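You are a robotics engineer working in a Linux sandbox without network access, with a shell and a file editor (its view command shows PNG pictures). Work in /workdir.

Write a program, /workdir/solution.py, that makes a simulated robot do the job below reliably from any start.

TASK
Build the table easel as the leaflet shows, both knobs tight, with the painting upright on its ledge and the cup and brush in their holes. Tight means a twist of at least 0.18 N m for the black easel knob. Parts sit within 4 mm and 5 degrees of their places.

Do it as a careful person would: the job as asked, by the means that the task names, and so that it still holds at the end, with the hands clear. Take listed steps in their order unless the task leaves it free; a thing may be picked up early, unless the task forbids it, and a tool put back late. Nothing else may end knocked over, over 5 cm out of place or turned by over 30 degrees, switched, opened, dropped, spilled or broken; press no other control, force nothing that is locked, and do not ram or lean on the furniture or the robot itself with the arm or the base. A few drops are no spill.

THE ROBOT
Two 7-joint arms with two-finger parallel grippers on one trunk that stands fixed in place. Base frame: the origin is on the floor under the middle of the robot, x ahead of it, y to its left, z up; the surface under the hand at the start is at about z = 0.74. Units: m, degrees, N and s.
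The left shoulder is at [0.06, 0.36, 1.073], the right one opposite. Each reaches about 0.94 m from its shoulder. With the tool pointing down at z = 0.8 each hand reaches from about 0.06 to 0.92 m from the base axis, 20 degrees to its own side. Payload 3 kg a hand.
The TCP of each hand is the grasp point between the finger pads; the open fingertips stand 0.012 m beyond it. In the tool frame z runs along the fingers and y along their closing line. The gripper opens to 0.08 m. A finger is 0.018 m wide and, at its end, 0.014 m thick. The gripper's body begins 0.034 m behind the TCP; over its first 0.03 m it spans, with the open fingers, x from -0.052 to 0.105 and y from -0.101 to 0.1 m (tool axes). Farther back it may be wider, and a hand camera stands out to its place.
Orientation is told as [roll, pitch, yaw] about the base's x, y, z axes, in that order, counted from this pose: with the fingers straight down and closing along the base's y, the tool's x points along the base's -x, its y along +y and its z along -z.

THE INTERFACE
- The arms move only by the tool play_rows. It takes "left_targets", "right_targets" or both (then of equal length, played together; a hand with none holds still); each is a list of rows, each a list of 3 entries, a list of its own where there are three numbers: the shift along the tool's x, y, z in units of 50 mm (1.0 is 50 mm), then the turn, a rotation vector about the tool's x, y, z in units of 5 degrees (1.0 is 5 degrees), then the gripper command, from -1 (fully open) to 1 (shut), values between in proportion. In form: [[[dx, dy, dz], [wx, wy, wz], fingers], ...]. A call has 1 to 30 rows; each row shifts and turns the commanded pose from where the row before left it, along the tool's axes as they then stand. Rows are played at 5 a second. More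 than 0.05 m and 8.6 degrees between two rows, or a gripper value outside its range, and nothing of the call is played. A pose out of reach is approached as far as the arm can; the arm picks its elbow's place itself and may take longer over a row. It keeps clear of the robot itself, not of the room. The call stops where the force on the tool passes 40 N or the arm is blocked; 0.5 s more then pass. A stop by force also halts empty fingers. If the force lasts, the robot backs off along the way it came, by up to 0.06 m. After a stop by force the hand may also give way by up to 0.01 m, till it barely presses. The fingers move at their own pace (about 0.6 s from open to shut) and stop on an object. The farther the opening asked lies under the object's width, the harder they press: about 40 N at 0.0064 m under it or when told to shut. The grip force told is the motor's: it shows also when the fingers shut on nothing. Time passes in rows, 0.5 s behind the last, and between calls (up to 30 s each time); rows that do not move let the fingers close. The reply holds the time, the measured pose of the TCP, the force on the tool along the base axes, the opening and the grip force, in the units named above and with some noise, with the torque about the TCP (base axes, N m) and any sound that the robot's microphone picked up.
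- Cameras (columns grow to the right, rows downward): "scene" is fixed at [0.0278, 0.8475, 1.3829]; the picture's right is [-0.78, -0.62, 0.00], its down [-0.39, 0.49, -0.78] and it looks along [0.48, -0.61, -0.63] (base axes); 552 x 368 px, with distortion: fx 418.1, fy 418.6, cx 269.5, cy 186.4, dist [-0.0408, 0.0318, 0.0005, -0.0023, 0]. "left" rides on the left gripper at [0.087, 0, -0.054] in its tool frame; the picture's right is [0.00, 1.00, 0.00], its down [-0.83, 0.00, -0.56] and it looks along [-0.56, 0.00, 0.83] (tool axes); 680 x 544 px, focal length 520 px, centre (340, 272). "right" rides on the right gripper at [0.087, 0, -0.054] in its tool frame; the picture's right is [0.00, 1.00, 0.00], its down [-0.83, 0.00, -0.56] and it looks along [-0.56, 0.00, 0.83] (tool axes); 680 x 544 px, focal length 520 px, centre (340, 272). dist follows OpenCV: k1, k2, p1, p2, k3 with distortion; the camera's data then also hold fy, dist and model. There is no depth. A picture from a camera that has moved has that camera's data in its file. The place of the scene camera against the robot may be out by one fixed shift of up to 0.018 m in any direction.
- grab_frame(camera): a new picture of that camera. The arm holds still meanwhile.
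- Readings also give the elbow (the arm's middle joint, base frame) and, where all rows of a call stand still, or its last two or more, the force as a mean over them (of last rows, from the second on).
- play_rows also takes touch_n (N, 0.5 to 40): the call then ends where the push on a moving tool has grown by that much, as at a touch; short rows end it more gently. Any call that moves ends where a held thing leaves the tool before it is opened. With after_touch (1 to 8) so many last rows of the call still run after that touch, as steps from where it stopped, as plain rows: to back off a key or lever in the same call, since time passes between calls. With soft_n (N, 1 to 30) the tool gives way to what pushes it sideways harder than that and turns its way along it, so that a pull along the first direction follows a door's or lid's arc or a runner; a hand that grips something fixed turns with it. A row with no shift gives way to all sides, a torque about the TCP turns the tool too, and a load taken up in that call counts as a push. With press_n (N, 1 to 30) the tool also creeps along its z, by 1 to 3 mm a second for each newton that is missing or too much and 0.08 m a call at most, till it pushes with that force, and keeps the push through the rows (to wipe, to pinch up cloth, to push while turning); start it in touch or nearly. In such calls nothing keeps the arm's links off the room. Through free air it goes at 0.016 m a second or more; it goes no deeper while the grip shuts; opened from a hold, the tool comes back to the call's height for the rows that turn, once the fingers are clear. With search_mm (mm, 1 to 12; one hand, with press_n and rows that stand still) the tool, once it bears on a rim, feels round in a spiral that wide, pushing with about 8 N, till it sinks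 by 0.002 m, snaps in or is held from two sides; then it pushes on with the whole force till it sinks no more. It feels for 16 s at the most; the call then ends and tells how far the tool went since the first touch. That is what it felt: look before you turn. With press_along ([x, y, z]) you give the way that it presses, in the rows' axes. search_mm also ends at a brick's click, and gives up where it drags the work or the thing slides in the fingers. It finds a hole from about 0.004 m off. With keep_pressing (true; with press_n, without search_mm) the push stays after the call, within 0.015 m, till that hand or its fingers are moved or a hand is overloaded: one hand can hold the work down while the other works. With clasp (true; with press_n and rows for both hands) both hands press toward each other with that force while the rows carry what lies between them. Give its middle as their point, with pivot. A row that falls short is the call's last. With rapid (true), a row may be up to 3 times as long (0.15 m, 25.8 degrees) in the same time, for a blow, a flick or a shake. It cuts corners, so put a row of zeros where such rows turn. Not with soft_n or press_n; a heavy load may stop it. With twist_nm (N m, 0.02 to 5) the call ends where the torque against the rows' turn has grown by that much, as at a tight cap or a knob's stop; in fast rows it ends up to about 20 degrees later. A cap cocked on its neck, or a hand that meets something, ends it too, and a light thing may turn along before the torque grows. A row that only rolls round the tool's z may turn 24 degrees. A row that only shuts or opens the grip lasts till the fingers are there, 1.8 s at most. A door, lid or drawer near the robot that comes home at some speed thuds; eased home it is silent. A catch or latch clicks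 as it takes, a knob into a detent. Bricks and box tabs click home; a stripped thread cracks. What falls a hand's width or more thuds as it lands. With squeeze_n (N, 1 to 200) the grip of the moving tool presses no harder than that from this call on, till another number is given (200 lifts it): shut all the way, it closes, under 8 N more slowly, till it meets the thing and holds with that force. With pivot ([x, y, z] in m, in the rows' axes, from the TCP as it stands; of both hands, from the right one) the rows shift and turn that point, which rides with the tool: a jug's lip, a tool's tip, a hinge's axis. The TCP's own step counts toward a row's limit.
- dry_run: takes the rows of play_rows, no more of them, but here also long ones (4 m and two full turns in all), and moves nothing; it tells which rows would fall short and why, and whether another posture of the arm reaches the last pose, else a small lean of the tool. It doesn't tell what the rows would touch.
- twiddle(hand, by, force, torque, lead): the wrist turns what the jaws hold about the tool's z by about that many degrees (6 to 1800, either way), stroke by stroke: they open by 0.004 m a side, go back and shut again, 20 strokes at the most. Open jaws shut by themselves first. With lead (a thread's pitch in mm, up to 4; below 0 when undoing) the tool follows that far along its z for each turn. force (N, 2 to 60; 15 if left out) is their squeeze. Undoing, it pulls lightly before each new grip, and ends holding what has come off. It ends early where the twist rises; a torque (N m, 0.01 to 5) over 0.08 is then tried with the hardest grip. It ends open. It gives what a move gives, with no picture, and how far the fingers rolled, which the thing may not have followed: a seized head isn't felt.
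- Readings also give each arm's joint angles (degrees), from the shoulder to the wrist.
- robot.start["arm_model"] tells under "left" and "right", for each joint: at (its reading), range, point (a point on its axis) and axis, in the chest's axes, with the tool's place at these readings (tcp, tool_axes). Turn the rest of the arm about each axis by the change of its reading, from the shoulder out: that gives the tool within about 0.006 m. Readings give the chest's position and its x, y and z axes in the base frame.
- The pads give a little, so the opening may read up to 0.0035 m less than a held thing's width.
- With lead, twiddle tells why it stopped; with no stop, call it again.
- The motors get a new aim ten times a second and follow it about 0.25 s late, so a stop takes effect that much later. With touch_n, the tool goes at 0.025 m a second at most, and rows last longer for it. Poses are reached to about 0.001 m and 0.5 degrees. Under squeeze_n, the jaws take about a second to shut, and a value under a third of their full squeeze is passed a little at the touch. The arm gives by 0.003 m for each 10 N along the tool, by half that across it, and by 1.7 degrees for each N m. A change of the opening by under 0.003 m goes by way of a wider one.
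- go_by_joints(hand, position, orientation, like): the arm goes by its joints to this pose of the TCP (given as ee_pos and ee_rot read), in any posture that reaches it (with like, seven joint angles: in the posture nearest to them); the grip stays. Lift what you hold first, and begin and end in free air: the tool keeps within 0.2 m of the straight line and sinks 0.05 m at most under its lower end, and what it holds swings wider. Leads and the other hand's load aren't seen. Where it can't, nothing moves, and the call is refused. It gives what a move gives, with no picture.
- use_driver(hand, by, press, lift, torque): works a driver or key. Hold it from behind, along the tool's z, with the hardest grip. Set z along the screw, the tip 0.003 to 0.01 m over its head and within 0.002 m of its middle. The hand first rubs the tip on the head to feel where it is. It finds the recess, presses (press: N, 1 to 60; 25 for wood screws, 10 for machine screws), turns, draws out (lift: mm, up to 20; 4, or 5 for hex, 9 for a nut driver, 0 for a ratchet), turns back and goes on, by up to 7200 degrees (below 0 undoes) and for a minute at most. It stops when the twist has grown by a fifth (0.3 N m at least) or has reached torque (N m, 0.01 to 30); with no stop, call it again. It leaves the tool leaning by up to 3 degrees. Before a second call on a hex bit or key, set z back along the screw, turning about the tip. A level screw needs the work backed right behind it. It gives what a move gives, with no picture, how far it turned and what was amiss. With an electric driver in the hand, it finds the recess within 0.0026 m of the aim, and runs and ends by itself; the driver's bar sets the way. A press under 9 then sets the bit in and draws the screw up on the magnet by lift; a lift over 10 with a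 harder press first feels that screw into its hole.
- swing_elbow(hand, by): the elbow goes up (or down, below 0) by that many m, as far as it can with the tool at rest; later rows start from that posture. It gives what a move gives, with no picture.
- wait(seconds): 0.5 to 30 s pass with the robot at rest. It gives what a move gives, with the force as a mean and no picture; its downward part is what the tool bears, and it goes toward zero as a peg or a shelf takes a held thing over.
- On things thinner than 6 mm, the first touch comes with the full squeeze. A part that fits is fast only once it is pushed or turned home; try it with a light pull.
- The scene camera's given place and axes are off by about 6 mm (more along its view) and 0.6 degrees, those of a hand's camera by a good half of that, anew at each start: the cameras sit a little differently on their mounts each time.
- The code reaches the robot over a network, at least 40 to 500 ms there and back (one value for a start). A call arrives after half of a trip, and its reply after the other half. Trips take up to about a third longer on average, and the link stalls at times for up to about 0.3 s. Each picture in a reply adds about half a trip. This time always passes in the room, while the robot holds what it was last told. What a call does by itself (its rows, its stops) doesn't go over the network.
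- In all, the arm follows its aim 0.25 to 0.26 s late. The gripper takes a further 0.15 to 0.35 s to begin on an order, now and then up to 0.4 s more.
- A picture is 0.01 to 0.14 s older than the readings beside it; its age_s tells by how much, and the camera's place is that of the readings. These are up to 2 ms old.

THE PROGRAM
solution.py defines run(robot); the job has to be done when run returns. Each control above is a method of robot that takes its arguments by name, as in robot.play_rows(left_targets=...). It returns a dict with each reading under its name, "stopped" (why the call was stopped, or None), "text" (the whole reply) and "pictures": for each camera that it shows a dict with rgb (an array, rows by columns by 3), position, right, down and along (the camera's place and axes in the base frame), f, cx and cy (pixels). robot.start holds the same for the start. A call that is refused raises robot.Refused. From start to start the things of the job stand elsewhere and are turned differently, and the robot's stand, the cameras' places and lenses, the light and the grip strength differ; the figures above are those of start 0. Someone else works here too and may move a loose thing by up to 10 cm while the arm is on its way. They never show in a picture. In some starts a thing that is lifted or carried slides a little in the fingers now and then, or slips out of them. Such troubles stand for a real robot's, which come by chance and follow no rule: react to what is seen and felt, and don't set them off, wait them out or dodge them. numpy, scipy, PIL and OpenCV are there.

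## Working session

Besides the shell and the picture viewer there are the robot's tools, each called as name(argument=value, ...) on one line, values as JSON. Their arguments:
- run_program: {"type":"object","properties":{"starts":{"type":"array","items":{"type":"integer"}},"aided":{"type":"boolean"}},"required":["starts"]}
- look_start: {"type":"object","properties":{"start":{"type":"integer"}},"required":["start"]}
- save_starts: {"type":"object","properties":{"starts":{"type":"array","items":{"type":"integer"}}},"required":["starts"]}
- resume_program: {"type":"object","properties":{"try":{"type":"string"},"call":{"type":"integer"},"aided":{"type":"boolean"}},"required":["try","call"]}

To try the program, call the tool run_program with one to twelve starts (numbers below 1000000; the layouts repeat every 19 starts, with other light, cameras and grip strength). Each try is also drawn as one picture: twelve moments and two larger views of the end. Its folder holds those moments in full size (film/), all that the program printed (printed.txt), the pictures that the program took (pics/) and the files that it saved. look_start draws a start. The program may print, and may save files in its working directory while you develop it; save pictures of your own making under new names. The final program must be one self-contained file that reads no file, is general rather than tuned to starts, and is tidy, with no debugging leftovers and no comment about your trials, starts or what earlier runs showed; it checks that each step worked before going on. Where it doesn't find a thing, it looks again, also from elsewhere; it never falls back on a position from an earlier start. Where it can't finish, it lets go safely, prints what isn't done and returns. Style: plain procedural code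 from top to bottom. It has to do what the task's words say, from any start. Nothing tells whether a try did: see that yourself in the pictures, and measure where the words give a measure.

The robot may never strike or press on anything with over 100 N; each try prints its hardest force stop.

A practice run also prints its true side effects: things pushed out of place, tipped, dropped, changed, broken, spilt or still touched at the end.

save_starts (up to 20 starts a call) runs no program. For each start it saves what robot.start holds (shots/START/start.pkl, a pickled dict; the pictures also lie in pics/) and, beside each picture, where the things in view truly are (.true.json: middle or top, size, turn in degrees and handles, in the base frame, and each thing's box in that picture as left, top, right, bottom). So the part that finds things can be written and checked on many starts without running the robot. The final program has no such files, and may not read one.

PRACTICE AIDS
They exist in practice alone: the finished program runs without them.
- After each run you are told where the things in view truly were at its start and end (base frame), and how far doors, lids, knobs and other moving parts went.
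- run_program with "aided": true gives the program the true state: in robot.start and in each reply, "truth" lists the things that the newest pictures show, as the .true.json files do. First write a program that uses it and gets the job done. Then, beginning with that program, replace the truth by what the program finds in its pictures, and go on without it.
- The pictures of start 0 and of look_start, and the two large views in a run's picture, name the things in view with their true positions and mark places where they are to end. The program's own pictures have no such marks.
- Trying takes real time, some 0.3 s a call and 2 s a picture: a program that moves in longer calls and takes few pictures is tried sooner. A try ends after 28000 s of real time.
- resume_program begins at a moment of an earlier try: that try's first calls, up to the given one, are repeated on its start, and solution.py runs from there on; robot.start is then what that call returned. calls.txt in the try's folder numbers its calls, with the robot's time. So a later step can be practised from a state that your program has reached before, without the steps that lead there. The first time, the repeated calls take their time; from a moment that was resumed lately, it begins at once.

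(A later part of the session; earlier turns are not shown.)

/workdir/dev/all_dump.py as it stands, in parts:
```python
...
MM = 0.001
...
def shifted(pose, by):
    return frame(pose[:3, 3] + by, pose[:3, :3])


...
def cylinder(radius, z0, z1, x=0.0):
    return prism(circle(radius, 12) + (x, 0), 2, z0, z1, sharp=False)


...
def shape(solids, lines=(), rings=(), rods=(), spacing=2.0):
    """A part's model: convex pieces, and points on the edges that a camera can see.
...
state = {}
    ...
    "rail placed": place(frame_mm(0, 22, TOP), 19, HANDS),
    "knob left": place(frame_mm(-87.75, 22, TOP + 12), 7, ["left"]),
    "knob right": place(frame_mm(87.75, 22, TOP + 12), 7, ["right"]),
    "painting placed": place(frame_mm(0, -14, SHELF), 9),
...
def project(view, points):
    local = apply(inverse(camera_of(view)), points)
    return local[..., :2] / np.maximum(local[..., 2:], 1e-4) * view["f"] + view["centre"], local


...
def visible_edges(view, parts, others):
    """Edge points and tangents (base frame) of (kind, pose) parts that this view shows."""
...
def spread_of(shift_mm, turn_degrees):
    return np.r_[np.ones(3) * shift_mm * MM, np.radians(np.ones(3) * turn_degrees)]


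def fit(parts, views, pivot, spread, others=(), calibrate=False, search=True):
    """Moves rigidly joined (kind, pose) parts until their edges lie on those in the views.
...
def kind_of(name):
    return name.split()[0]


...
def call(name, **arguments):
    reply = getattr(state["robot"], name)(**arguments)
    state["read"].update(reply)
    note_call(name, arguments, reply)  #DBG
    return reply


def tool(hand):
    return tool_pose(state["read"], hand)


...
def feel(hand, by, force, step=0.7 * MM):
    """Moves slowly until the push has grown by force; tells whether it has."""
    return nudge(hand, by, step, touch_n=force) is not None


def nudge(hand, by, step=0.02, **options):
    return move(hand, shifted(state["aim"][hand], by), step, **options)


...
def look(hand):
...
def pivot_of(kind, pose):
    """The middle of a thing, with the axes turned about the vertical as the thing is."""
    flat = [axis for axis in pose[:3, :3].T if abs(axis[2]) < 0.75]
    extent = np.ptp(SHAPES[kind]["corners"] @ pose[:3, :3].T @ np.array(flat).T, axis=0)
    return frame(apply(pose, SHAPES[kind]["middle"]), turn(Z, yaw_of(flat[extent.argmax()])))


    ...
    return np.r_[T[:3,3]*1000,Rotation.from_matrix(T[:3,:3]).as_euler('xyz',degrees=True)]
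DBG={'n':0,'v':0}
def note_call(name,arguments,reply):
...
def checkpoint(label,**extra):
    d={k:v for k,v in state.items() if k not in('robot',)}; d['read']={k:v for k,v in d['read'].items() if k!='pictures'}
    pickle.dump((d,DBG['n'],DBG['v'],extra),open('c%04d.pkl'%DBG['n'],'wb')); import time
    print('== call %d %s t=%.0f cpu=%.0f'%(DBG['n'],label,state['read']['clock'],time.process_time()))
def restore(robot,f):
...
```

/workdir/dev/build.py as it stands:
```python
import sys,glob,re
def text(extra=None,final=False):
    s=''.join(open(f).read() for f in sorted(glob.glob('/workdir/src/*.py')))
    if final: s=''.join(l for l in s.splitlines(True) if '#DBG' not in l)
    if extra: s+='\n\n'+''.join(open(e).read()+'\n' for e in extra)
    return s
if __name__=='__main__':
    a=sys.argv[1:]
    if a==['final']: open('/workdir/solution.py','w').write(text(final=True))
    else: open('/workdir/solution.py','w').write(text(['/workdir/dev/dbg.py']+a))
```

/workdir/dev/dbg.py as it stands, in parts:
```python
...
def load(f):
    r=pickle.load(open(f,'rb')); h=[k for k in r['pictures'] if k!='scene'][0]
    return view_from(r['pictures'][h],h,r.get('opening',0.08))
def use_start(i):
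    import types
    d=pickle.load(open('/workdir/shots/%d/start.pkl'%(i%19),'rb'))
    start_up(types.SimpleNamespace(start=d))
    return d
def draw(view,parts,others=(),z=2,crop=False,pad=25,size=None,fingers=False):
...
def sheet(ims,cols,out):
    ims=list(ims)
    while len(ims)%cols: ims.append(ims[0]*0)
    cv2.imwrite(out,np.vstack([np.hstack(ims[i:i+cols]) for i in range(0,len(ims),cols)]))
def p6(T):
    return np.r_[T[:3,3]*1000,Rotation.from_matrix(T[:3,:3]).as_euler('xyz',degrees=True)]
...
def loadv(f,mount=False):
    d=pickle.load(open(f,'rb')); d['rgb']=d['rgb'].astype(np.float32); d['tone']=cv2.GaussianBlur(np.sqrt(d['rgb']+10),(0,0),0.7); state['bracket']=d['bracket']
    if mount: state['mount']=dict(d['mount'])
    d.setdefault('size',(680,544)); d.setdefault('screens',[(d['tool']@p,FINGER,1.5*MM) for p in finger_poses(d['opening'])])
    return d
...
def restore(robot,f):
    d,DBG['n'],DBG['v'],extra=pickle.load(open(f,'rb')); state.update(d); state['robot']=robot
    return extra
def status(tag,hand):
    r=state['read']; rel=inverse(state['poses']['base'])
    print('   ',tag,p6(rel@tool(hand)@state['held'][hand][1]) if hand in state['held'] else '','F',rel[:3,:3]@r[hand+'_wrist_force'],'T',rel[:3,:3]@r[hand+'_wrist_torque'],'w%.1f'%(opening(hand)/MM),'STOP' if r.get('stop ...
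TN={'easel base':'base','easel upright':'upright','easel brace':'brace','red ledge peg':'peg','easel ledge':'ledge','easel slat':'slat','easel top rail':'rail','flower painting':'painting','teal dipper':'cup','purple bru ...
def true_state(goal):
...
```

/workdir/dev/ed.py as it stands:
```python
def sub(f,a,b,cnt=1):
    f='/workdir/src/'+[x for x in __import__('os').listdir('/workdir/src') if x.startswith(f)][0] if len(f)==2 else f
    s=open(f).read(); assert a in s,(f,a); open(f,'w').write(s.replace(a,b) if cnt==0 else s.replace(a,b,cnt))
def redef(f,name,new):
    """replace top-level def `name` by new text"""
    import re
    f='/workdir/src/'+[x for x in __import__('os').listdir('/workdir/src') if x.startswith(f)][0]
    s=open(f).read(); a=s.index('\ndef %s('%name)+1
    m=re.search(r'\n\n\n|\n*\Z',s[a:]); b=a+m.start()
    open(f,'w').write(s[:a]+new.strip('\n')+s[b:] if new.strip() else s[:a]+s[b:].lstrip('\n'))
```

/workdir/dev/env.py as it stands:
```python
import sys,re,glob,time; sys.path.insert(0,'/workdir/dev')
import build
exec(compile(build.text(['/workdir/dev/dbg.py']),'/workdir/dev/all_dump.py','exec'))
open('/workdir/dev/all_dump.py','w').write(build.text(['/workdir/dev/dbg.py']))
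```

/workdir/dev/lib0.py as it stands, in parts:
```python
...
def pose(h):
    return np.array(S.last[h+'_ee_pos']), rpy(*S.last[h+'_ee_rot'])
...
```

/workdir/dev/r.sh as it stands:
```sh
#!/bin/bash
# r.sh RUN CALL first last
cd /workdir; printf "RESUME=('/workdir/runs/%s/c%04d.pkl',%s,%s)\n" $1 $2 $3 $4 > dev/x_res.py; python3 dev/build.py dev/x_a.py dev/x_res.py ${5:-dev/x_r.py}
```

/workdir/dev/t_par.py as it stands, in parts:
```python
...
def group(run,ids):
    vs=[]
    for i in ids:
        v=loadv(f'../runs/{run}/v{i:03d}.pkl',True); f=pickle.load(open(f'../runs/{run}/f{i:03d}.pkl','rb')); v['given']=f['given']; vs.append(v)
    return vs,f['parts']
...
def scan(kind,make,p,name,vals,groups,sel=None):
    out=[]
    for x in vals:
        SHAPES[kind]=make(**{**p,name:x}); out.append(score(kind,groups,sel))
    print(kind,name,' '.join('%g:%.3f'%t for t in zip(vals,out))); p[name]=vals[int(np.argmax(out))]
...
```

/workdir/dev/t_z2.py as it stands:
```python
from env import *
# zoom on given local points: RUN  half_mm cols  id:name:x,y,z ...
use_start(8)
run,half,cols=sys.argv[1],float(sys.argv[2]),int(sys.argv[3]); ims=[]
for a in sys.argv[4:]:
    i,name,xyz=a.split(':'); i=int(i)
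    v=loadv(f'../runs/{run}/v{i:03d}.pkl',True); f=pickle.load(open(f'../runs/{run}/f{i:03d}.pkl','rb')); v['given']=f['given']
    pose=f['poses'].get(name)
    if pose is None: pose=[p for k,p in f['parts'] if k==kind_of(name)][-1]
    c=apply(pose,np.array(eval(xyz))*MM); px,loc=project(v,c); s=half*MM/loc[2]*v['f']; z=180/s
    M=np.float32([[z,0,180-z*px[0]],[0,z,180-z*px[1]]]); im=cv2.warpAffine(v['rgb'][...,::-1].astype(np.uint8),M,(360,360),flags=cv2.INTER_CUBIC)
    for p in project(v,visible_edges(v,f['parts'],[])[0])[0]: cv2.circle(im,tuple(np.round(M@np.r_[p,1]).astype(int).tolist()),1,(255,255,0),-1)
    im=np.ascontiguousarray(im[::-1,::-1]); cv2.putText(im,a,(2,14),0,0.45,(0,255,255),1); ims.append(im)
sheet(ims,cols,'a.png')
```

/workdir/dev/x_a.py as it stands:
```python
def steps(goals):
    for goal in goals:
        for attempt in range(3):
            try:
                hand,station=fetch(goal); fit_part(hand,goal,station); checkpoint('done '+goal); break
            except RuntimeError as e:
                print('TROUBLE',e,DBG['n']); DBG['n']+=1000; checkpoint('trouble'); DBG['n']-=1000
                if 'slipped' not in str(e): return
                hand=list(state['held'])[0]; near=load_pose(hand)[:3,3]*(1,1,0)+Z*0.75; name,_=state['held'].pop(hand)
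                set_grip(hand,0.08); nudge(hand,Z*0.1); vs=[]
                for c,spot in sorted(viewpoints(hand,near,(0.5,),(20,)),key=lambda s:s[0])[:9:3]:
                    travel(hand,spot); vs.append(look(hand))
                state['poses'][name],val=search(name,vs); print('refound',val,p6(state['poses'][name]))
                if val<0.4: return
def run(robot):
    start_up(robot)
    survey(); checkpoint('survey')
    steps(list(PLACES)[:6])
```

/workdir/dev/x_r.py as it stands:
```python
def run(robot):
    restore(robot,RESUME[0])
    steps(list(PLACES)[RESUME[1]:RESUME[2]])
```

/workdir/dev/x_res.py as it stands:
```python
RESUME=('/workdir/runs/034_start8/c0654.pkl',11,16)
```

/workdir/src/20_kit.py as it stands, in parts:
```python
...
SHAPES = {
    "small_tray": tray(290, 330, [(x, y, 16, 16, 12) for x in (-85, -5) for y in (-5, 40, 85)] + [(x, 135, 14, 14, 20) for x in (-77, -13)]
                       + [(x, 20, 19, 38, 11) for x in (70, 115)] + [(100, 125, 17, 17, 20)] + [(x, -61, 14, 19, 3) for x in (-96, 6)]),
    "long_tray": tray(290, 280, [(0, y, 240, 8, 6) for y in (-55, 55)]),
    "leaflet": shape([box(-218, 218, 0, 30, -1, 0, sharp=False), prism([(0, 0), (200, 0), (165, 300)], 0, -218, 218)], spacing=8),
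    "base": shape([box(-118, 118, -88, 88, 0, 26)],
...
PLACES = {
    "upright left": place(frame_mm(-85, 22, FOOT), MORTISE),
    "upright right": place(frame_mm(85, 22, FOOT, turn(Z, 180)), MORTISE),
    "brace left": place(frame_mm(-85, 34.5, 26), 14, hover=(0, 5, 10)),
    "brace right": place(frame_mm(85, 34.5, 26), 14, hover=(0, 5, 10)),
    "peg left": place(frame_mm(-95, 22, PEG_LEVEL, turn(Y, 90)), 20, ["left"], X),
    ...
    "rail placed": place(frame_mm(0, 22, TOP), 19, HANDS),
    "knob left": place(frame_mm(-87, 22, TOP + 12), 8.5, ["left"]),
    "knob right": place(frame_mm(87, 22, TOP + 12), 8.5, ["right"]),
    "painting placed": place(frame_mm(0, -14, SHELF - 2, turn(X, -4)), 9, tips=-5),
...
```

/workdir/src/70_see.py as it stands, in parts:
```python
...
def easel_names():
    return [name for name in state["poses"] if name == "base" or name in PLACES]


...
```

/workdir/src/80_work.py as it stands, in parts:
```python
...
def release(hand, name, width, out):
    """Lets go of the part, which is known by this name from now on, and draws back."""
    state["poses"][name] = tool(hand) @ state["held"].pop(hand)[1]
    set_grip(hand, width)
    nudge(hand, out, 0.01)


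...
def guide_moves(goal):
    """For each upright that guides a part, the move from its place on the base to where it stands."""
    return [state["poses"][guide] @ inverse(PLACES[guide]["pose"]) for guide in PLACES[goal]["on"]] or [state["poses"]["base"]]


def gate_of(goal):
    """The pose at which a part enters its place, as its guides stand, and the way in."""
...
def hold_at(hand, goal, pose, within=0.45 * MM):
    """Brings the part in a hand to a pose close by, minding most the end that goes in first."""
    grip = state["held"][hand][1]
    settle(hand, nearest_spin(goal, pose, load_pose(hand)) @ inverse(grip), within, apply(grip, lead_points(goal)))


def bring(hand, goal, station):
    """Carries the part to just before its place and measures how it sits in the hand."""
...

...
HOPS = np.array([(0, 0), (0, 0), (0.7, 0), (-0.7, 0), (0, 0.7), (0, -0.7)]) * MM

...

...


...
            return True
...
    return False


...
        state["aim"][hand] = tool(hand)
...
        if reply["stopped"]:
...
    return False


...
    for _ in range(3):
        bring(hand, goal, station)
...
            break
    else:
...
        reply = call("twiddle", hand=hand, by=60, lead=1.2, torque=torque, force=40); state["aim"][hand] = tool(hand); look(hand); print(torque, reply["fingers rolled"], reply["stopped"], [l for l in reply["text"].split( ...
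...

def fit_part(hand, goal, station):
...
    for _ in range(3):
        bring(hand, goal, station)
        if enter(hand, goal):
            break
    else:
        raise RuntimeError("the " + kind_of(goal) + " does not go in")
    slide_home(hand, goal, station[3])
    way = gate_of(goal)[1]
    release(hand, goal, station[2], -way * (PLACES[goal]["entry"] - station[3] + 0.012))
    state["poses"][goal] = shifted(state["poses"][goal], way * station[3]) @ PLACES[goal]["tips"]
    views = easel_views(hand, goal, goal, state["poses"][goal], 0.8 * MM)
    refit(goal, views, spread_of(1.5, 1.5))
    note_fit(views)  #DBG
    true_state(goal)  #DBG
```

resume_program(try="034_start8", call=682, aided=true)

```text
start 8: the program ran to its end; ended at 1712 s after 49 calls; force stops 0; side effects: easel knob0 is still touched; picture: runs/036_start8/film.png
truly, at the start (base frame, m): easel base middle [0.489, 0.207, 0.753], turned 5.0 degrees; easel upright middle [0.526, 0.648, 0.762], turned 5.0 degrees; easel brace middle [0.555, -0.13, 0.77], turned -90.0 degrees; red ledge peg middle [0.474, 0.026, 0.753], turned 0.0 degrees; easel upright middle [0.524, 0.596, 0.762], turned 5.0 degrees; easel brace middle [0.555, -0.175, 0.77], turned -90.0 degrees; red ledge peg middle [0.474, -0.056, 0.753], turned -180.0 degrees; easel ledge middle [0.447, 0.512, 0.769], turned 168.0 degrees; easel slat middle [0.53, -0.015, 0.765], turned -90.0 degrees; easel slat middle [0.575, -0.015, 0.765], turned -90.0 degrees; easel slat middle [0.62, -0.015, 0.765], turned -90.0 degrees; easel top rail middle [0.512, 0.428, 0.758], turned -3.0 degrees; flower painting middle [0.67, -0.015, 0.821], turned -90.0 degrees; teal dipper middle [0.537, -0.261, 0.757],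 turned 37.0 degrees; purple brush middle [0.66, -0.16, 0.823], turned -90.0 degrees; black easel knob middle [0.418, -0.216, 0.75], turned -127.0 degrees
truly, at the end (base frame, m): easel base middle [0.489, 0.207, 0.753], turned 5.0 degrees; easel upright middle [0.572, 0.238, 0.855], turned -174.0 degrees; easel brace middle [0.4, 0.257, 0.776], turned 5.0 degrees; red ledge peg middle [0.392, 0.22, 0.802], turned 97.0 degrees; easel upright middle [0.403, 0.221, 0.855], turned 6.0 degrees; easel brace middle [0.569, 0.272, 0.776], turned 5.0 degrees; easel ledge middle [0.489, 0.217, 0.825], turned 6.0 degrees; easel slat middle [0.488, 0.229, 0.842], turned 6.0 degrees; easel slat middle [0.489, 0.229, 0.92], turned 6.0 degrees; easel slat middle [0.488, 0.229, 0.881], turned -174.0 degrees; easel top rail middle [0.488, 0.23, 0.95], turned 6.0 degrees; flower painting middle [0.67, -0.015, 0.821], turned -90.0 degrees; black easel knob middle [0.401, 0.219, 0.963], turned -177.0 degrees; black easel knob middle [0.676, 0.186, 0.747], turned -23.0 degrees; small parts board middle [0.535, -0.06, 0.754], turned -90.0 degrees; long parts board middle [0.517, 0.536, 0.746], turned -93.0 degrees
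[-86.37  23.72 223.    -0.45   0.17  -0.31]
    touch 3 [-84.22  23.48 224.38  -0.29  -0.39 -29.87] F [ 0.49 -0.15  0.1 ] T [ 0.05 -0.01  0.01] w26.8 STOP
    pull [-84.14  23.27 227.98  -0.29  -0.39 -29.87] F [-0.18  0.22 -0.2 ] T [-0.02 -0.02  0.02] w26.8 
[-0.15  0.07 -0.02] [ 0.02 -0.06 -0.19]
    touch 2.2 [-84.37  24.   224.58  -0.29  -0.39 -29.87] F [-0.29  0.13 -0.2 ] T [-0.01  0.    0.02] w26.8 STOP
    pull [-84.38  23.89 227.48  -0.29  -0.39 -29.87] F [ 0.7  -1.17  0.1 ] T [ 0.02  0.02 -0.02] w26.8 
[-0.01 -0.1  -0.26] [-0.04  0.07 -0.2 ]
    touch 1.6 [-84.88  23.94 224.58  -0.29  -0.39 -29.87] F [ 0.55 -0.55  0.8 ] T [ 0.04 -0.02 -0.02] w26.8 STOP
    pull [-84.06  24.07 228.18  -0.29  -0.39 -29.87] F [ 0.74 -0.67  0.6 ] T [-0.01 -0.02  0.01] w26.8 
[ 0.14  0.04 -0.22] [ 0.   -0.17 -0.17]
    touch 1.1 [-85.34  23.66 223.28  -0.41  -0.32 -29.87] F [-0.35 -0.57  0.3 ] T [-0.02  0.05 -0.03] w26.8 STOP
    pull [-85.5   23.77 225.38  -0.39  -0.41 -29.87] F [-0.3   0.03 -2.2 ] T [-0.02  0.04 -0.02] w26.8 
[-0.41 -0.1  -0.15] [-0.04 -0.19 -2.22]
    touch [-84.78  23.52 223.18  -0.44  -0.22 -29.87] F [-1.22 -0.19  0.3 ] T [-0.03  0.05  0.01] w26.8 STOP
1060.0 7 None 1600.7 115.4673445224762
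    tw [-82.4   23.27 220.36  -0.06  -1.09 169.52] F [ 0.01  0.1  -0.2 ] T [-0.02  0.01  0.02] w42.0 
[([0.401, 0.221, 0.966], -126.0, 0), ([0.676, 0.186, 0.747], -23.0, 0)]
890.0 6 None 1664.0 114.49631762504578
    tw [-81.    23.56 217.48  -0.43  -0.45 179.33] F [-0.56  0.45  0.3 ] T [ 0.    0.01 -0.02] w41.6 
[([0.401, 0.221, 0.964], 66.0, 0), ([0.676, 0.186, 0.747], -23.0, 0)]
209.0 4 the twist at the wrist rose to the torque asked for 1700.1 64.48795986175537
    tw [-85.73  23.19 216.67  -0.43  -0.66  -8.67] F [ 0.07 -0.31 -0.3 ] T [ 0.03 -0.01  0.  ] w41.7 STOP
[([0.401, 0.22, 0.963], -178.0, 0), ([0.676, 0.186, 0.747], -23.0, 0)]
[0.0, -0.01, -0.05] [0.2, 0.0, -78.0]
[0.0, -0.04, -0.1] [0.3, 0.0, -77.1]
[0.04, -0.02, -0.08] [0.3, 0.1, -76.7]
[0.0, 0.01, -0.19] [0.3, 0.1, -75.9]
[0.03, -0.02, -0.11] [0.3, 0.1, -75.1]
[0.04, 0.02, -0.19] [0.1, 0.2, -74.7]
[0.01, 0.0, -0.12] [0.1, 0.1, -74.0]
[0.02, 0.03, -0.12] [0.1, 0.1, -73.2]
[0.02, 0.07, -0.06] [0.1, 0.1, -72.4]
[-0.04, 0.0, -0.11] [0.1, 0.1, -71.5]
```

```bash
cd /workdir; cat runs/036_start8/printed.txt | cut -c1-170 | head -20
```

```text
[-86.37  23.72 223.    -0.45   0.17  -0.31]
    touch 3 [-84.22  23.48 224.38  -0.29  -0.39 -29.87] F [ 0.49 -0.15  0.1 ] T [ 0.05 -0.01  0.01] w26.8 STOP
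    pull [-84.14  23.27 227.98  -0.29  -0.39 -29.87] F [-0.18  0.22 -0.2 ] T [-0.02 -0.02  0.02] w26.8 
[-0.15  0.07 -0.02] [ 0.02 -0.06 -0.19]
    touch 2.2 [-84.37  24.   224.58  -0.29  -0.39 -29.87] F [-0.29  0.13 -0.2 ] T [-0.01  0.    0.02] w26.8 STOP
    pull [-84.38  23.89 227.48  -0.29  -0.39 -29.87] F [ 0.7  -1.17  0.1 ] T [ 0.02  0.02 -0.02] w26.8 
[-0.01 -0.1  -0.26] [-0.04  0.07 -0.2 ]
    touch 1.6 [-84.88  23.94 224.58  -0.29  -0.39 -29.87] F [ 0.55 -0.55  0.8 ] T [ 0.04 -0.02 -0.02] w26.8 STOP
    pull [-84.06  24.07 228.18  -0.29  -0.39 -29.87] F [ 0.74 -0.67  0.6 ] T [-0.01 -0.02  0.01] w26.8 
[ 0.14  0.04 -0.22] [ 0.   -0.17 -0.17]
    touch 1.1 [-85.34  23.66 223.28  -0.41  -0.32 -29.87] F [-0.35 -0.57  0.3 ] T [-0.02  0.05 -0.03] w26.8 STOP
    pull [-85.5   23.77 225.38  -0.39  -0.41 -29.87] F [-0.3   0.03 -2.2 ] T [-0.02  0.04 -0.02] w26.8 
[-0.41 -0.1  -0.15] [-0.04 -0.19 -2.22]
    touch [-84.78  23.52 223.18  -0.44  -0.22 -29.87] F [-1.22 -0.19  0.3 ] T [-0.03  0.05  0.01] w26.8 STOP
1060.0 7 None 1600.7 115.4673445224762
    tw [-82.4   23.27 220.36  -0.06  -1.09 169.52] F [ 0.01  0.1  -0.2 ] T [-0.02  0.01  0.02] w42.0 
[([0.401, 0.221, 0.966], -126.0, 0), ([0.676, 0.186, 0.747], -23.0, 0)]
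890.0 6 None 1664.0 114.49631762504578
    tw [-81.    23.56 217.48  -0.43  -0.45 179.33] F [-0.56  0.45  0.3 ] T [ 0.    0.01 -0.02] w41.6 
[([0.401, 0.221, 0.964], 66.0, 0), ([0.676, 0.186, 0.747], -23.0, 0)]
```

```bash
cd /workdir/dev
python3 - <<'E'
from ed import *
sub('20','TOP + 12), 7, ["left"])','TOP + 12), 8.5, ["left"])')
sub('20','TOP + 12), 7, ["right"])','TOP + 12), 8.5, ["right"])')
sub('80','def fit_part(hand, goal, station):','''def weight_on(hand):
    return -call("wait", seconds=1.0)[hand + "_mean force"][2]


def catch_thread(hand, goal):
    """Sets the knob on its stud; tells whether a light pull shows that the thread has caught."""
    gate, free = gate_of(goal)[0], weight_on(hand)
    for hop in HOPS[1:]:
        hold_at(hand, goal, shifted(gate, np.r_[1.6 * hop, 1.5 * MM]))
        feel(hand, -7 * MM * Z, 2)
        status("stud %s" % (hop / MM), hand)  #DBG
        nudge(hand, 3.5 * MM * Z, MM)
        if weight_on(hand) > free + 0.7:
            feel(hand, -5 * MM * Z, 3)
            return True
    nudge(hand, 0.008 * Z)
    return False


def tighten(hand):
    """Screws on the knob between the fingers until its twist has risen; tells whether it has."""
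    for _ in range(6):
        reply = call("twiddle", hand=hand, by=1800, lead=1.2, torque=KNOB_TWIST, force=40)
        state["aim"][hand] = tool(hand)
        status("twiddle %s %s" % (reply["fingers rolled"], reply["stopped"]), hand)  #DBG
        if reply["stopped"]:
            return "torque asked for" in reply["stopped"]
    return False


def fit_knob(hand, goal, station):
    for _ in range(3):
        bring(hand, goal, station)
        if catch_thread(hand, goal):
            break
    else:
        raise RuntimeError("the knob does not catch on its stud")
    tighten(hand)
    for torque in DBG.get("torques", ()):  #DBG
        reply = call("twiddle", hand=hand, by=60, lead=1.2, torque=torque, force=40); state["aim"][hand] = tool(hand); look(hand); print(torque, reply["fingers rolled"], reply["stopped"], [l for l in reply["text"].split("\\n") if "sound" in l], tz("knob"), tz("base"))  #DBG
    release(hand, goal, 0.045, 0.03 * Z)
    state["poses"][goal] = guide_moves(goal)[0] @ PLACES[goal]["pose"]
    true_state(goal)  #DBG


def fit_part(hand, goal, station):
    if kind_of(goal) == "knob":
        return fit_knob(hand, goal, station)''')
sub('80','HOPS = ','KNOB_TWIST = 0.3\nHOPS = ')
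E
cat >> dbg.py <<'E'
def tz(kind):
    tr=state['read'].get('truth') or []; tr=tr['things'] if isinstance(tr,dict) else tr
    return [(t['centre'],t['yaw'],t['tilt']) for t in tr if TN.get(t['name'])==kind]
E
sed -i "s/cpu=%.0f'%(DBG\['n'\],label,state\['read'\]\['clock'\],time.process_time())/cpu=%.0f real=%.0f'%(DBG['n'],label,state['read']['clock'],time.process_time(),time.time()-DBG['t0'])/; s/^DBG={'n':0,'v':0}/import time; DBG={'n':0,'v':0,'t0':time.time()}/" dbg.py
cat > x_k.py <<'E'
def run(robot):
    restore(robot,RESUME[0])
    for n in easel_names():
        if n in PLACES: state['poses'][n][2,3]=(state['poses']['base']@PLACES[n]['pose'])[2,3]
    DBG['torques']=(0.3,0.36,0.45)
    steps(list(PLACES)[RESUME[1]:RESUME[2]])
E
cd ..; dev/r.sh 034_start8 654 11 16 dev/x_k.py
```

```text
(no output)
```

resume_program(try="034_start8", call=654, aided=true)

```text
start 8: the program ran to its end; ended at 1681 s after 174 calls; force stops 0; side effects: easel knob0 is still touched; picture: runs/037_start8/film.png
truly, at the start (base frame, m): easel base middle [0.489, 0.207, 0.753], turned 5.0 degrees; easel upright middle [0.526, 0.648, 0.762], turned 5.0 degrees; easel brace middle [0.555, -0.13, 0.77], turned -90.0 degrees; red ledge peg middle [0.474, 0.026, 0.753], turned 0.0 degrees; easel upright middle [0.524, 0.596, 0.762], turned 5.0 degrees; easel brace middle [0.555, -0.175, 0.77], turned -90.0 degrees; red ledge peg middle [0.474, -0.056, 0.753], turned -180.0 degrees; easel ledge middle [0.447, 0.512, 0.769], turned 168.0 degrees; easel slat middle [0.53, -0.015, 0.765], turned -90.0 degrees; easel slat middle [0.575, -0.015, 0.765], turned -90.0 degrees; easel slat middle [0.62, -0.015, 0.765], turned -90.0 degrees; easel top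 rail middle [0.512, 0.428, 0.758], turned -3.0 degrees; flower painting middle [0.67, -0.015, 0.821], turned -90.0 degrees; teal dipper middle [0.537, -0.261, 0.757], turned 37.0 degrees; purple brush middle [0.66, -0.16, 0.823], turned -90.0 degrees; black easel knob middle [0.418, -0.216, 0.75], turned -127.0 degrees
truly, at the end (base frame, m): easel base middle [0.489, 0.207, 0.753], turned 5.0 degrees; easel upright middle [0.572, 0.237, 0.855], turned -175.0 degrees; easel brace middle [0.4, 0.257, 0.776], turned 5.0 degrees; easel upright middle [0.402, 0.221, 0.855], turned 5.0 degrees; easel brace middle [0.569, 0.272, 0.776], turned 5.0 degrees; easel ledge middle [0.489, 0.217, 0.824], turned 5.0 degrees; easel slat middle [0.488, 0.229, 0.842], turned 5.0 degrees; easel slat middle [0.488, 0.229, 0.92], turned 5.0 degrees; easel slat middle [0.488, 0.229, 0.881], turned -175.0 degrees; easel top rail middle [0.487, 0.229, 0.95], turned 6.0 degrees; flower painting middle [0.67, -0.015, 0.821], turned -90.0 degrees; teal dipper middle [0.537, -0.261, 0.757], turned 37.0 degrees; purple brush middle [0.66, -0.16, 0.823], turned -90.0 degrees; black easel knob middle [0.4, 0.22, 0.982], turned -146.0 degrees; black easel knob middle [0.676, 0.186, 0.747], turned -23.0 degrees; small parts board middle [0.535, -0.06, 0.754], turned -90.0 degrees
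 T [-0.02  0.01  0.02] w27.1 STOP
    stud [0.  0.7] [-87.94  23.03 223.97   0.05  -0.17 -29.65] F [-0.14 -0.49  0.6 ] T [-0.   -0.02 -0.03] w27.1 STOP
    stud [ 0.  -0.7] [-87.75  20.7  224.57   0.05  -0.17 -29.65] F [-0.69  0.16 -0.4 ] T [-0.02 -0.02 -0.01] w27.1 STOP
    view 110 9 doubt 2.66
    view 111 8 doubt 1.09
    view 112 7 doubt 0.98
    anchor 110 0.88 0.89 [ 0.04  0.59 -0.02] [-0.47  0.93 -1.43 -0.48 -0.1   0.16]
    anchor 111 0.88 0.96 [ 0.04  0.59 -0.02] [ 0.4   0.14  0.23  0.09 -0.15 -0.12]
    anchor 112 0.88 0.90 [ 0.04  0.59 -0.02] [-0.4  -0.02 -0.78  0.2  -0.22 -0.14]
    refit upright left 0.86 [-0.34 -0.4  -0.01 -0.24 -0.16 -0.55]
    load knob 2 0.59 [ 0.93 -1.01  0.16  0.01 -4.97 -0.01] [0.48 0.58 0.45 0.95 1.24 1.49]
    stud [0. 0.] [-87.68  22.29 225.05  -0.66  -0.14 -29.58] F [-0.47 -0.76 -0.5 ] T [-0.07  0.01  0.03] w27.1 STOP
    stud [0.7 0. ] [-86.93  22.83 225.35  -0.66  -0.14 -29.58] F [-0.48  0.24  0.8 ] T [-0.05  0.07  0.  ] w27.1 STOP
    stud [-0.7  0. ] [-88.67  22.41 224.15  -0.56  -0.12 -29.58] F [0.32 0.17 0.8 ] T [-0.01 -0.04 -0.02] w27.1 STOP
    stud [0.  0.7] [-88.11  23.13 225.35  -0.66  -0.14 -29.58] F [-0.11 -0.09  0.2 ] T [-0.07  0.02  0.01] w27.1 STOP
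    stud [ 0.  -0.7] [-88.51  20.79 223.85  -0.56  -0.12 -29.58] F [-0.23  0.82  0.5 ] T [-0.   -0.03  0.02] w27.1 STOP
    view 113 7 doubt 2.66
    view 114 6 doubt 1.16
    view 115 5 doubt 1.11
    anchor 113 0.90 0.92 [0.33 0.05 0.03] [ 0.22  1.53 -1.73 -0.48  0.05  0.25]
    anchor 114 0.90 0.97 [0.33 0.05 0.03] [-0.14  0.65 -0.39 -0.01 -0.08 -0.06]
    anchor 115 0.90 0.94 [0.33 0.05 0.03] [-0.44  0.76 -1.21  0.17 -0.09 -0.26]
    refit upright left 0.98 [-0.31 -0.41 -0.01 -0.21 -0.14  0.02]
    load knob 2 0.74 [-0.68 -0.22 -1.41  0.23 -3.68  0.1 ] [0.6  0.63 0.57 0.96 1.54 1.49]
    stud [0. 0.] [-88.27  22.06 224.99  -0.15  -0.05 -29.53] F [-0.25  0.62  1.3 ] T [-0.   -0.01  0.03] w26.9 STOP
    stud [0.7 0. ] [-86.19  21.74 225.49  -0.24  -0.08 -29.53] F [-0.66 -0.64  0.5 ] T [-0.02  0.03 -0.02] w26.9 STOP
    stud [-0.7  0. ] [-88.76  23.38 224.69  -0.24  -0.08 -29.53] F [ 0.14 -0.72  1.  ] T [-0.02  0.02 -0.01] w26.9 STOP
    stud [0.  0.7] [-87.33  23.65 225.29  -0.24  -0.08 -29.53] F [ 0.21  0.08 -0.8 ] T [-0.01  0.   -0.02] w26.9 STOP
    stud [ 0.  -0.7] [-88.52  21.55 225.09  -0.24  -0.08 -29.53] F [ 0.76 -0.47  0.3 ] T [0.01 0.01 0.01] w26.9 STOP
TROUBLE the knob does not catch on its stud 828
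== call 1828 trouble t=1681 cpu=9 real=546
```

```bash
cd /workdir; grep -v "anchor\|view " runs/037_start8/printed.txt | cut -c1-190 | head -40
```

```text
    look_at knob 2 0.67 [ 1.53  1.35  1.8   4.5  -1.18 -0.44]
  plan 2.5 knob 2 left [  0.   0.  18. 180.   0. 180.]  drop 0
    pick knob 2 width 26.8 [ 0.08  0.25 -0.11 -0.06  0.07 -0.08] dz -0.2 2.25
    refit upright left 0.95 [-0.44 -0.32 -0.01 -0.25 -0.08 -0.58]
    load knob 2 0.64 [ 0.99 -0.34 -1.7  -0.32 -4.21 -0.05] [0.53 0.45 0.36 0.93 1.6  1.5 ]
    stud [0. 0.] [-87.57  22.77 225.47  -0.05  -0.2  -29.65] F [ 0.26 -0.43  0.8 ] T [-0.08  0.05 -0.01] w27.1 STOP
    stud [0.7 0. ] [-86.62  22.18 225.37  -0.05  -0.2  -29.65] F [ 0.16 -0.42 -0.1 ] T [-0.06  0.01 -0.03] w27.1 STOP
    stud [-0.7  0. ] [-88.94  23.12 223.97   0.05  -0.17 -29.65] F [1.32 0.18 0.3 ] T [-0.02  0.01  0.02] w27.1 STOP
    stud [0.  0.7] [-87.94  23.03 223.97   0.05  -0.17 -29.65] F [-0.14 -0.49  0.6 ] T [-0.   -0.02 -0.03] w27.1 STOP
    stud [ 0.  -0.7] [-87.75  20.7  224.57   0.05  -0.17 -29.65] F [-0.69  0.16 -0.4 ] T [-0.02 -0.02 -0.01] w27.1 STOP
    refit upright left 0.86 [-0.34 -0.4  -0.01 -0.24 -0.16 -0.55]
    load knob 2 0.59 [ 0.93 -1.01  0.16  0.01 -4.97 -0.01] [0.48 0.58 0.45 0.95 1.24 1.49]
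    stud [0. 0.] [-87.68  22.29 225.05  -0.66  -0.14 -29.58] F [-0.47 -0.76 -0.5 ] T [-0.07  0.01  0.03] w27.1 STOP
    stud [0.7 0. ] [-86.93  22.83 225.35  -0.66  -0.14 -29.58] F [-0.48  0.24  0.8 ] T [-0.05  0.07  0.  ] w27.1 STOP
    stud [-0.7  0. ] [-88.67  22.41 224.15  -0.56  -0.12 -29.58] F [0.32 0.17 0.8 ] T [-0.01 -0.04 -0.02] w27.1 STOP
    stud [0.  0.7] [-88.11  23.13 225.35  -0.66  -0.14 -29.58] F [-0.11 -0.09  0.2 ] T [-0.07  0.02  0.01] w27.1 STOP
    stud [ 0.  -0.7] [-88.51  20.79 223.85  -0.56  -0.12 -29.58] F [-0.23  0.82  0.5 ] T [-0.   -0.03  0.02] w27.1 STOP
    refit upright left 0.98 [-0.31 -0.41 -0.01 -0.21 -0.14  0.02]
    load knob 2 0.74 [-0.68 -0.22 -1.41  0.23 -3.68  0.1 ] [0.6  0.63 0.57 0.96 1.54 1.49]
    stud [0. 0.] [-88.27  22.06 224.99  -0.15  -0.05 -29.53] F [-0.25  0.62  1.3 ] T [-0.   -0.01  0.03] w26.9 STOP
    stud [0.7 0. ] [-86.19  21.74 225.49  -0.24  -0.08 -29.53] F [-0.66 -0.64  0.5 ] T [-0.02  0.03 -0.02] w26.9 STOP
    stud [-0.7  0. ] [-88.76  23.38 224.69  -0.24  -0.08 -29.53] F [ 0.14 -0.72  1.  ] T [-0.02  0.02 -0.01] w26.9 STOP
    stud [0.  0.7] [-87.33  23.65 225.29  -0.24  -0.08 -29.53] F [ 0.21  0.08 -0.8 ] T [-0.01  0.   -0.02] w26.9 STOP
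    stud [ 0.  -0.7] [-88.52  21.55 225.09  -0.24  -0.08 -29.53] F [ 0.76 -0.47  0.3 ] T [0.01 0.01 0.01] w26.9 STOP
TROUBLE the knob does not catch on its stud 828
== call 1828 trouble t=1681 cpu=9 real=546
```

```bash
cd /workdir/dev; export OMP_NUM_THREADS=1 OPENBLAS_NUM_THREADS=1; python3 t_z2.py 037_start8 28 4 "105:knob 2:0,0,7" "106:knob 2:0,0,7" "107:knob:0,0,0" "108:knob:0,0,0" "109:knob:0,0,0" "113:knob:0,0,0" "114:knob:0,0,0" "115:knob:0,0,0"; cp a.png b.png;  python3 t_z2.py 034_start8 28 4 "107:knob:0,0,0" "108:knob:0,0,0" "109:knob:0,0,0" "104:knob 1:0,0,7"; python3 -c "
import cv2,numpy as np
im=np.vstack([cv2.imread('b.png'),cv2.imread('a.png')]); cv2.imwrite('a.png',(255*(im/255)**0.6).astype('uint8'))"
```

```text
(no output)
```

View /workdir/dev/a.png

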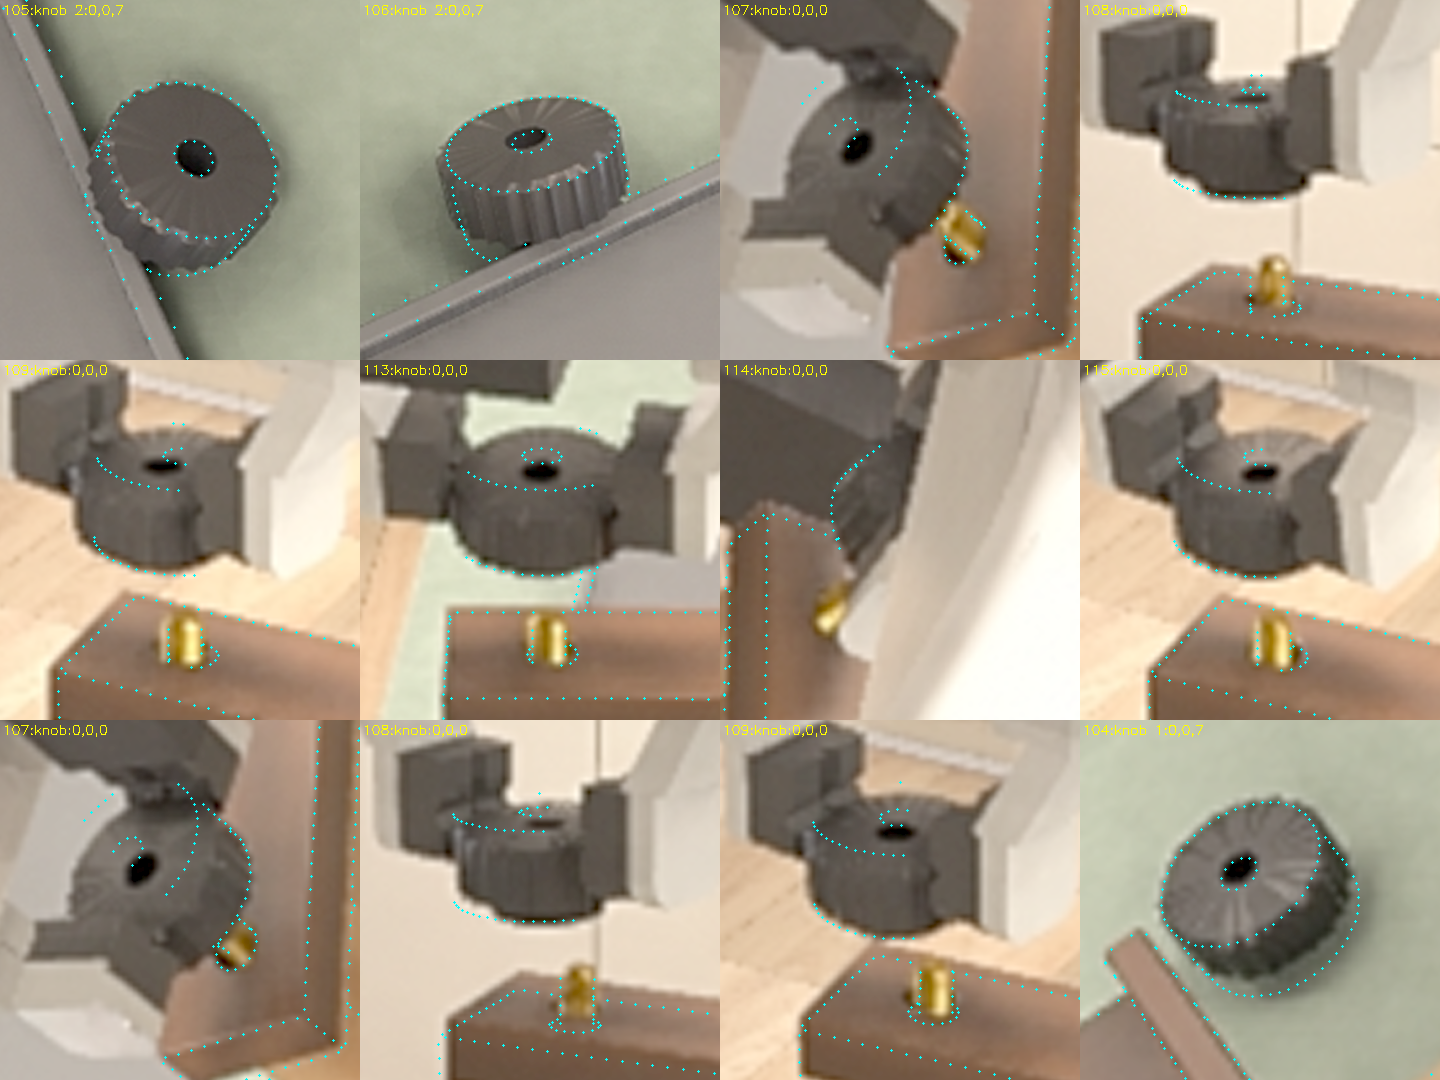

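```bash
cd /workdir/dev; export OMP_NUM_THREADS=1 OPENBLAS_NUM_THREADS=1; python3 - <<'E'
from env import *
import json
for i in (0,8):
  for c in ('scene','right'):
    for t in json.load(open(f'/workdir/shots/{i}/pics/000_{c}.true.json'))['things']:
        if any(k in t['name'] for k in ('knob','dipper','brush')): print(i,{k:v for k,v in t.items() if k!='box'})
use_start(8); ims=[]
for f in sorted(glob.glob('../runs/036_start8/v*.pkl'))[-1:]+sorted(glob.glob('../runs/035_start8/v*.pkl'))[:1]:
    v=loadv(f); ims.append((255*(v['rgb'][::-1,::-1,::-1]/255)**0.6).astype(np.uint8)[60:420,100:580])
for f,c in (('037_start8/v108',None),('034_start8/v108',None)):
    v=loadv('../runs/'+f+'.pkl',True); ff=pickle.load(open('../runs/'+f.replace('/v','/f')+'.pkl','rb')); pose=ff['parts'][-1][1]
    px=project(v,pose[:3,3])[0]; z=7; M=np.float32([[z,0,240-z*px[0]],[0,z,150-z*px[1]]])
    ims.append(cv2.warpAffine((255*(v['rgb'][...,::-1]/255)**0.6).astype(np.uint8),M,(480,360),flags=cv2.INTER_CUBIC)[::-1,::-1])
sheet(ims,2,'a.png')
E
```

```text
0 {'name': 'teal dipper', 'centre': [0.466, -0.174, 0.763], 'size': [0.04, 0.04, 0.034], 'yaw': -108.0, 'tilt': 0, 'foot_top_z': [0.746, 0.78]}
0 {'name': 'purple brush', 'centre': [0.66, -0.16, 0.823], 'size': [0.01, 0.01, 0.154], 'yaw': -90.0, 'tilt': 0, 'foot_top_z': [0.746, 0.9]}
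0 {'name': 'black easel knob', 'centre': [0.344, -0.06, 0.747], 'size': [0.028, 0.027, 0.014], 'yaw': 90.0, 'tilt': 0, 'foot_top_z': [0.74, 0.754]}
0 {'name': 'teal dipper', 'centre': [0.466, -0.174, 0.763], 'size': [0.04, 0.04, 0.034], 'yaw': -108.0, 'tilt': 0, 'foot_top_z': [0.746, 0.78]}
0 {'name': 'purple brush', 'centre': [0.66, -0.16, 0.823], 'size': [0.01, 0.01, 0.154], 'yaw': -90.0, 'tilt': 0, 'foot_top_z': [0.746, 0.9]}
0 {'name': 'black easel knob', 'centre': [0.344, -0.06, 0.747], 'size': [0.028, 0.027, 0.014], 'yaw': 90.0, 'tilt': 0, 'foot_top_z': [0.74, 0.754]}
8 {'name': 'teal dipper', 'centre': [0.537, -0.261, 0.757], 'size': [0.04, 0.04, 0.034], 'yaw': 37.0, 'tilt': 0, 'foot_top_z': [0.74, 0.774]}
8 {'name': 'purple brush', 'centre': [0.66, -0.16, 0.823], 'size': [0.01, 0.01, 0.154], 'yaw': -90.0, 'tilt': 0, 'foot_top_z': [0.746, 0.9]}
8 {'name': 'black easel knob', 'centre': [0.418, -0.216, 0.75], 'size': [0.028, 0.027, 0.014], 'yaw': -127.0, 'tilt': 23, 'foot_top_z': [0.736, 0.764]}
8 {'name': 'teal dipper', 'centre': [0.537, -0.261, 0.757], 'size': [0.04, 0.04, 0.034], 'yaw': 37.0, 'tilt': 0, 'foot_top_z': [0.74, 0.774]}
8 {'name': 'purple brush', 'centre': [0.66, -0.16, 0.823], 'size': [0.01, 0.01, 0.154], 'yaw': -90.0, 'tilt': 0, 'foot_top_z': [0.746, 0.9]}
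8 {'name': 'black easel knob', 'centre': [0.418, -0.216, 0.75], 'size': [0.028, 0.027, 0.014], 'yaw': -127.0, 'tilt': 23, 'foot_top_z': [0.736, 0.764]}
```

View /workdir/dev/a.png

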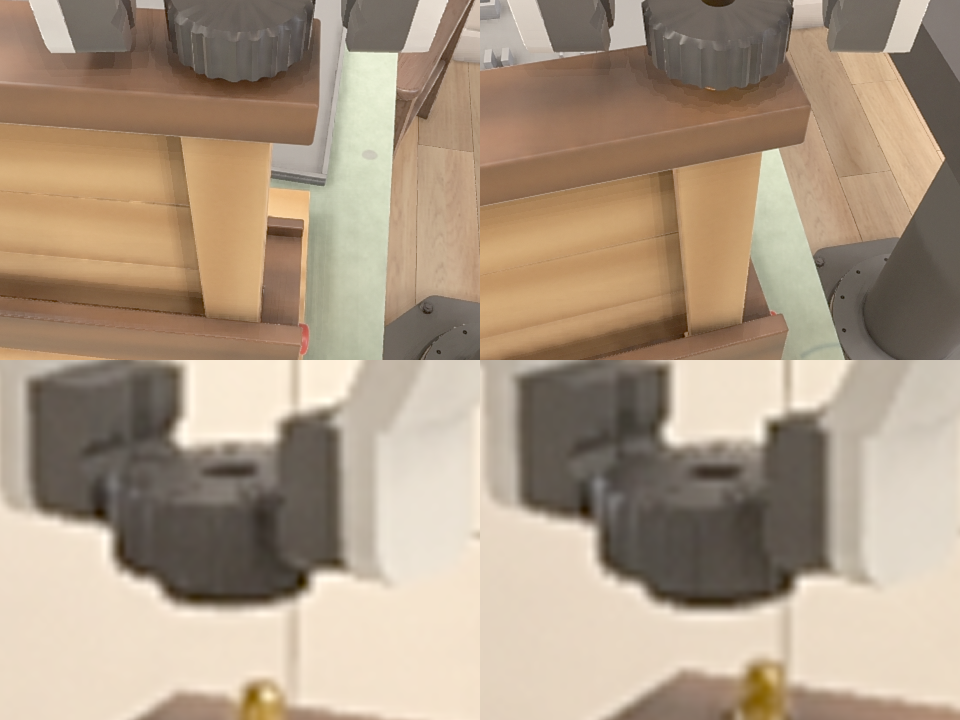

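```bash
cd /workdir/dev; export OMP_NUM_THREADS=1 OPENBLAS_NUM_THREADS=1; cat > t_k.py <<'E'
from t_par import *
def mk(hr,hh,R,tr,r): return shape([cylinder(R,hh,14),cylinder(hr,0,hh)],rings=[((0,0,14),Z,tr),((0,0,14),Z,r),((0,0,hh),Z,R-0.3),((0,0,0),Z,hr),((0,0,0),Z,r)],rods=[(hh+0.5,12.5,R,R,0),(0.3,hh-0.3,hr,hr,0)])
p=dict(hr=9.5,hh=3.5,R=13.5,tr=12.8,r=2.8); SHAPES['knob']=mk(**p)
G=[group(r,i) for r,i in (('034_start8',[105,106]),('034_start8',[107,108,109]),('037_start8',[105,106]),('037_start8',[107,108,109]),('037_start8',[110,111,112]),('037_start8',[113,114,115]))]
def prep():
  for vs,parts in G:
    for k,(kd,pose) in enumerate(parts):
        if kd=='knob':
            if not any(len(visible_edges(v,[(kd,pose)],parts[:k]+parts[k+1:])[0])>30 and np.linalg.norm(project(v,pose[:3,3])[0]-v['centre'])<120 for v in vs): parts[k]=('cup',shifted(pose,-Z)); continue
            mv,q,u=fit([(kd,pose)],vs,pivot_of(kd,pose),spread_of(2,6),parts[:k]+parts[k+1:]); parts[k]=(kd,mv@pose); print('%.2f'%q,p6(mv@pose),np.degrees(np.arccos((mv@pose)[2,2])).round(1))
prep()
for n,v in (('hh',[2.5,3,3.5,4,4.5]),('hr',[8,8.5,9,9.5,10,10.5]),('R',[13,13.25,13.5,13.75]),('tr',[12,12.4,12.8,13.2]),('r',[2.4,2.7,3,3.3])): scan('knob',mk,p,n,v,G)
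SHAPES['knob']=mk(**p); prep(); ims=[]
for vs,parts in G[1:4]:
    for v in vs:
        kp=[q for q in parts if q[0]=='knob']; ims.append((255*(draw(v,kp,[q for q in parts if q[0]!='knob'],crop=True,pad=8,size=300)/255)**0.6).astype(np.uint8))
sheet(ims,4,'a.png')
E
python3 t_k.py
```

```text
0.72 [ 418.35 -213.9   744.62   22.13   -0.97   -0.33] 22.1
0.77 [392.81 217.96 971.34   3.45  -0.1  -24.69] 3.4
0.72 [ 418.4  -214.05  744.33   21.82   -1.46   -0.58] 21.9
0.86 [394.88 218.49 975.29   2.56   0.03 -24.53] 2.6
0.76 [396.42 219.98 975.28   4.3    0.92 -24.38] 4.4
0.78 [396.58 218.59 976.1    4.63   3.1  -24.41] 5.6
knob hh 2.5:0.525 3:0.540 3.5:0.544 4:0.521 4.5:0.484
knob hr 8:0.561 8.5:0.558 9:0.553 9.5:0.544 10:0.532 10.5:0.524
knob R 13:0.536 13.25:0.541 13.5:0.561 13.75:0.574
knob tr 12:0.478 12.4:0.529 12.8:0.574 13.2:0.573
knob r 2.4:0.552 2.7:0.567 3:0.581 3.3:0.575
0.75 [ 418.24 -214.21  744.26   21.85   -0.98   -0.34] 21.9
0.77 [392.94 218.35 971.11   3.54   0.5  -24.66] 3.6
0.74 [ 418.41 -214.21  744.16   21.73   -1.76   -0.7 ] 21.8
0.87 [394.85 218.75 975.13   2.54   0.65 -24.5 ] 2.6
0.75 [396.64 220.17 975.17   4.66   0.29 -24.43] 4.7
0.76 [396.85 218.92 975.74   4.59   2.15 -24.49] 5.1
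```

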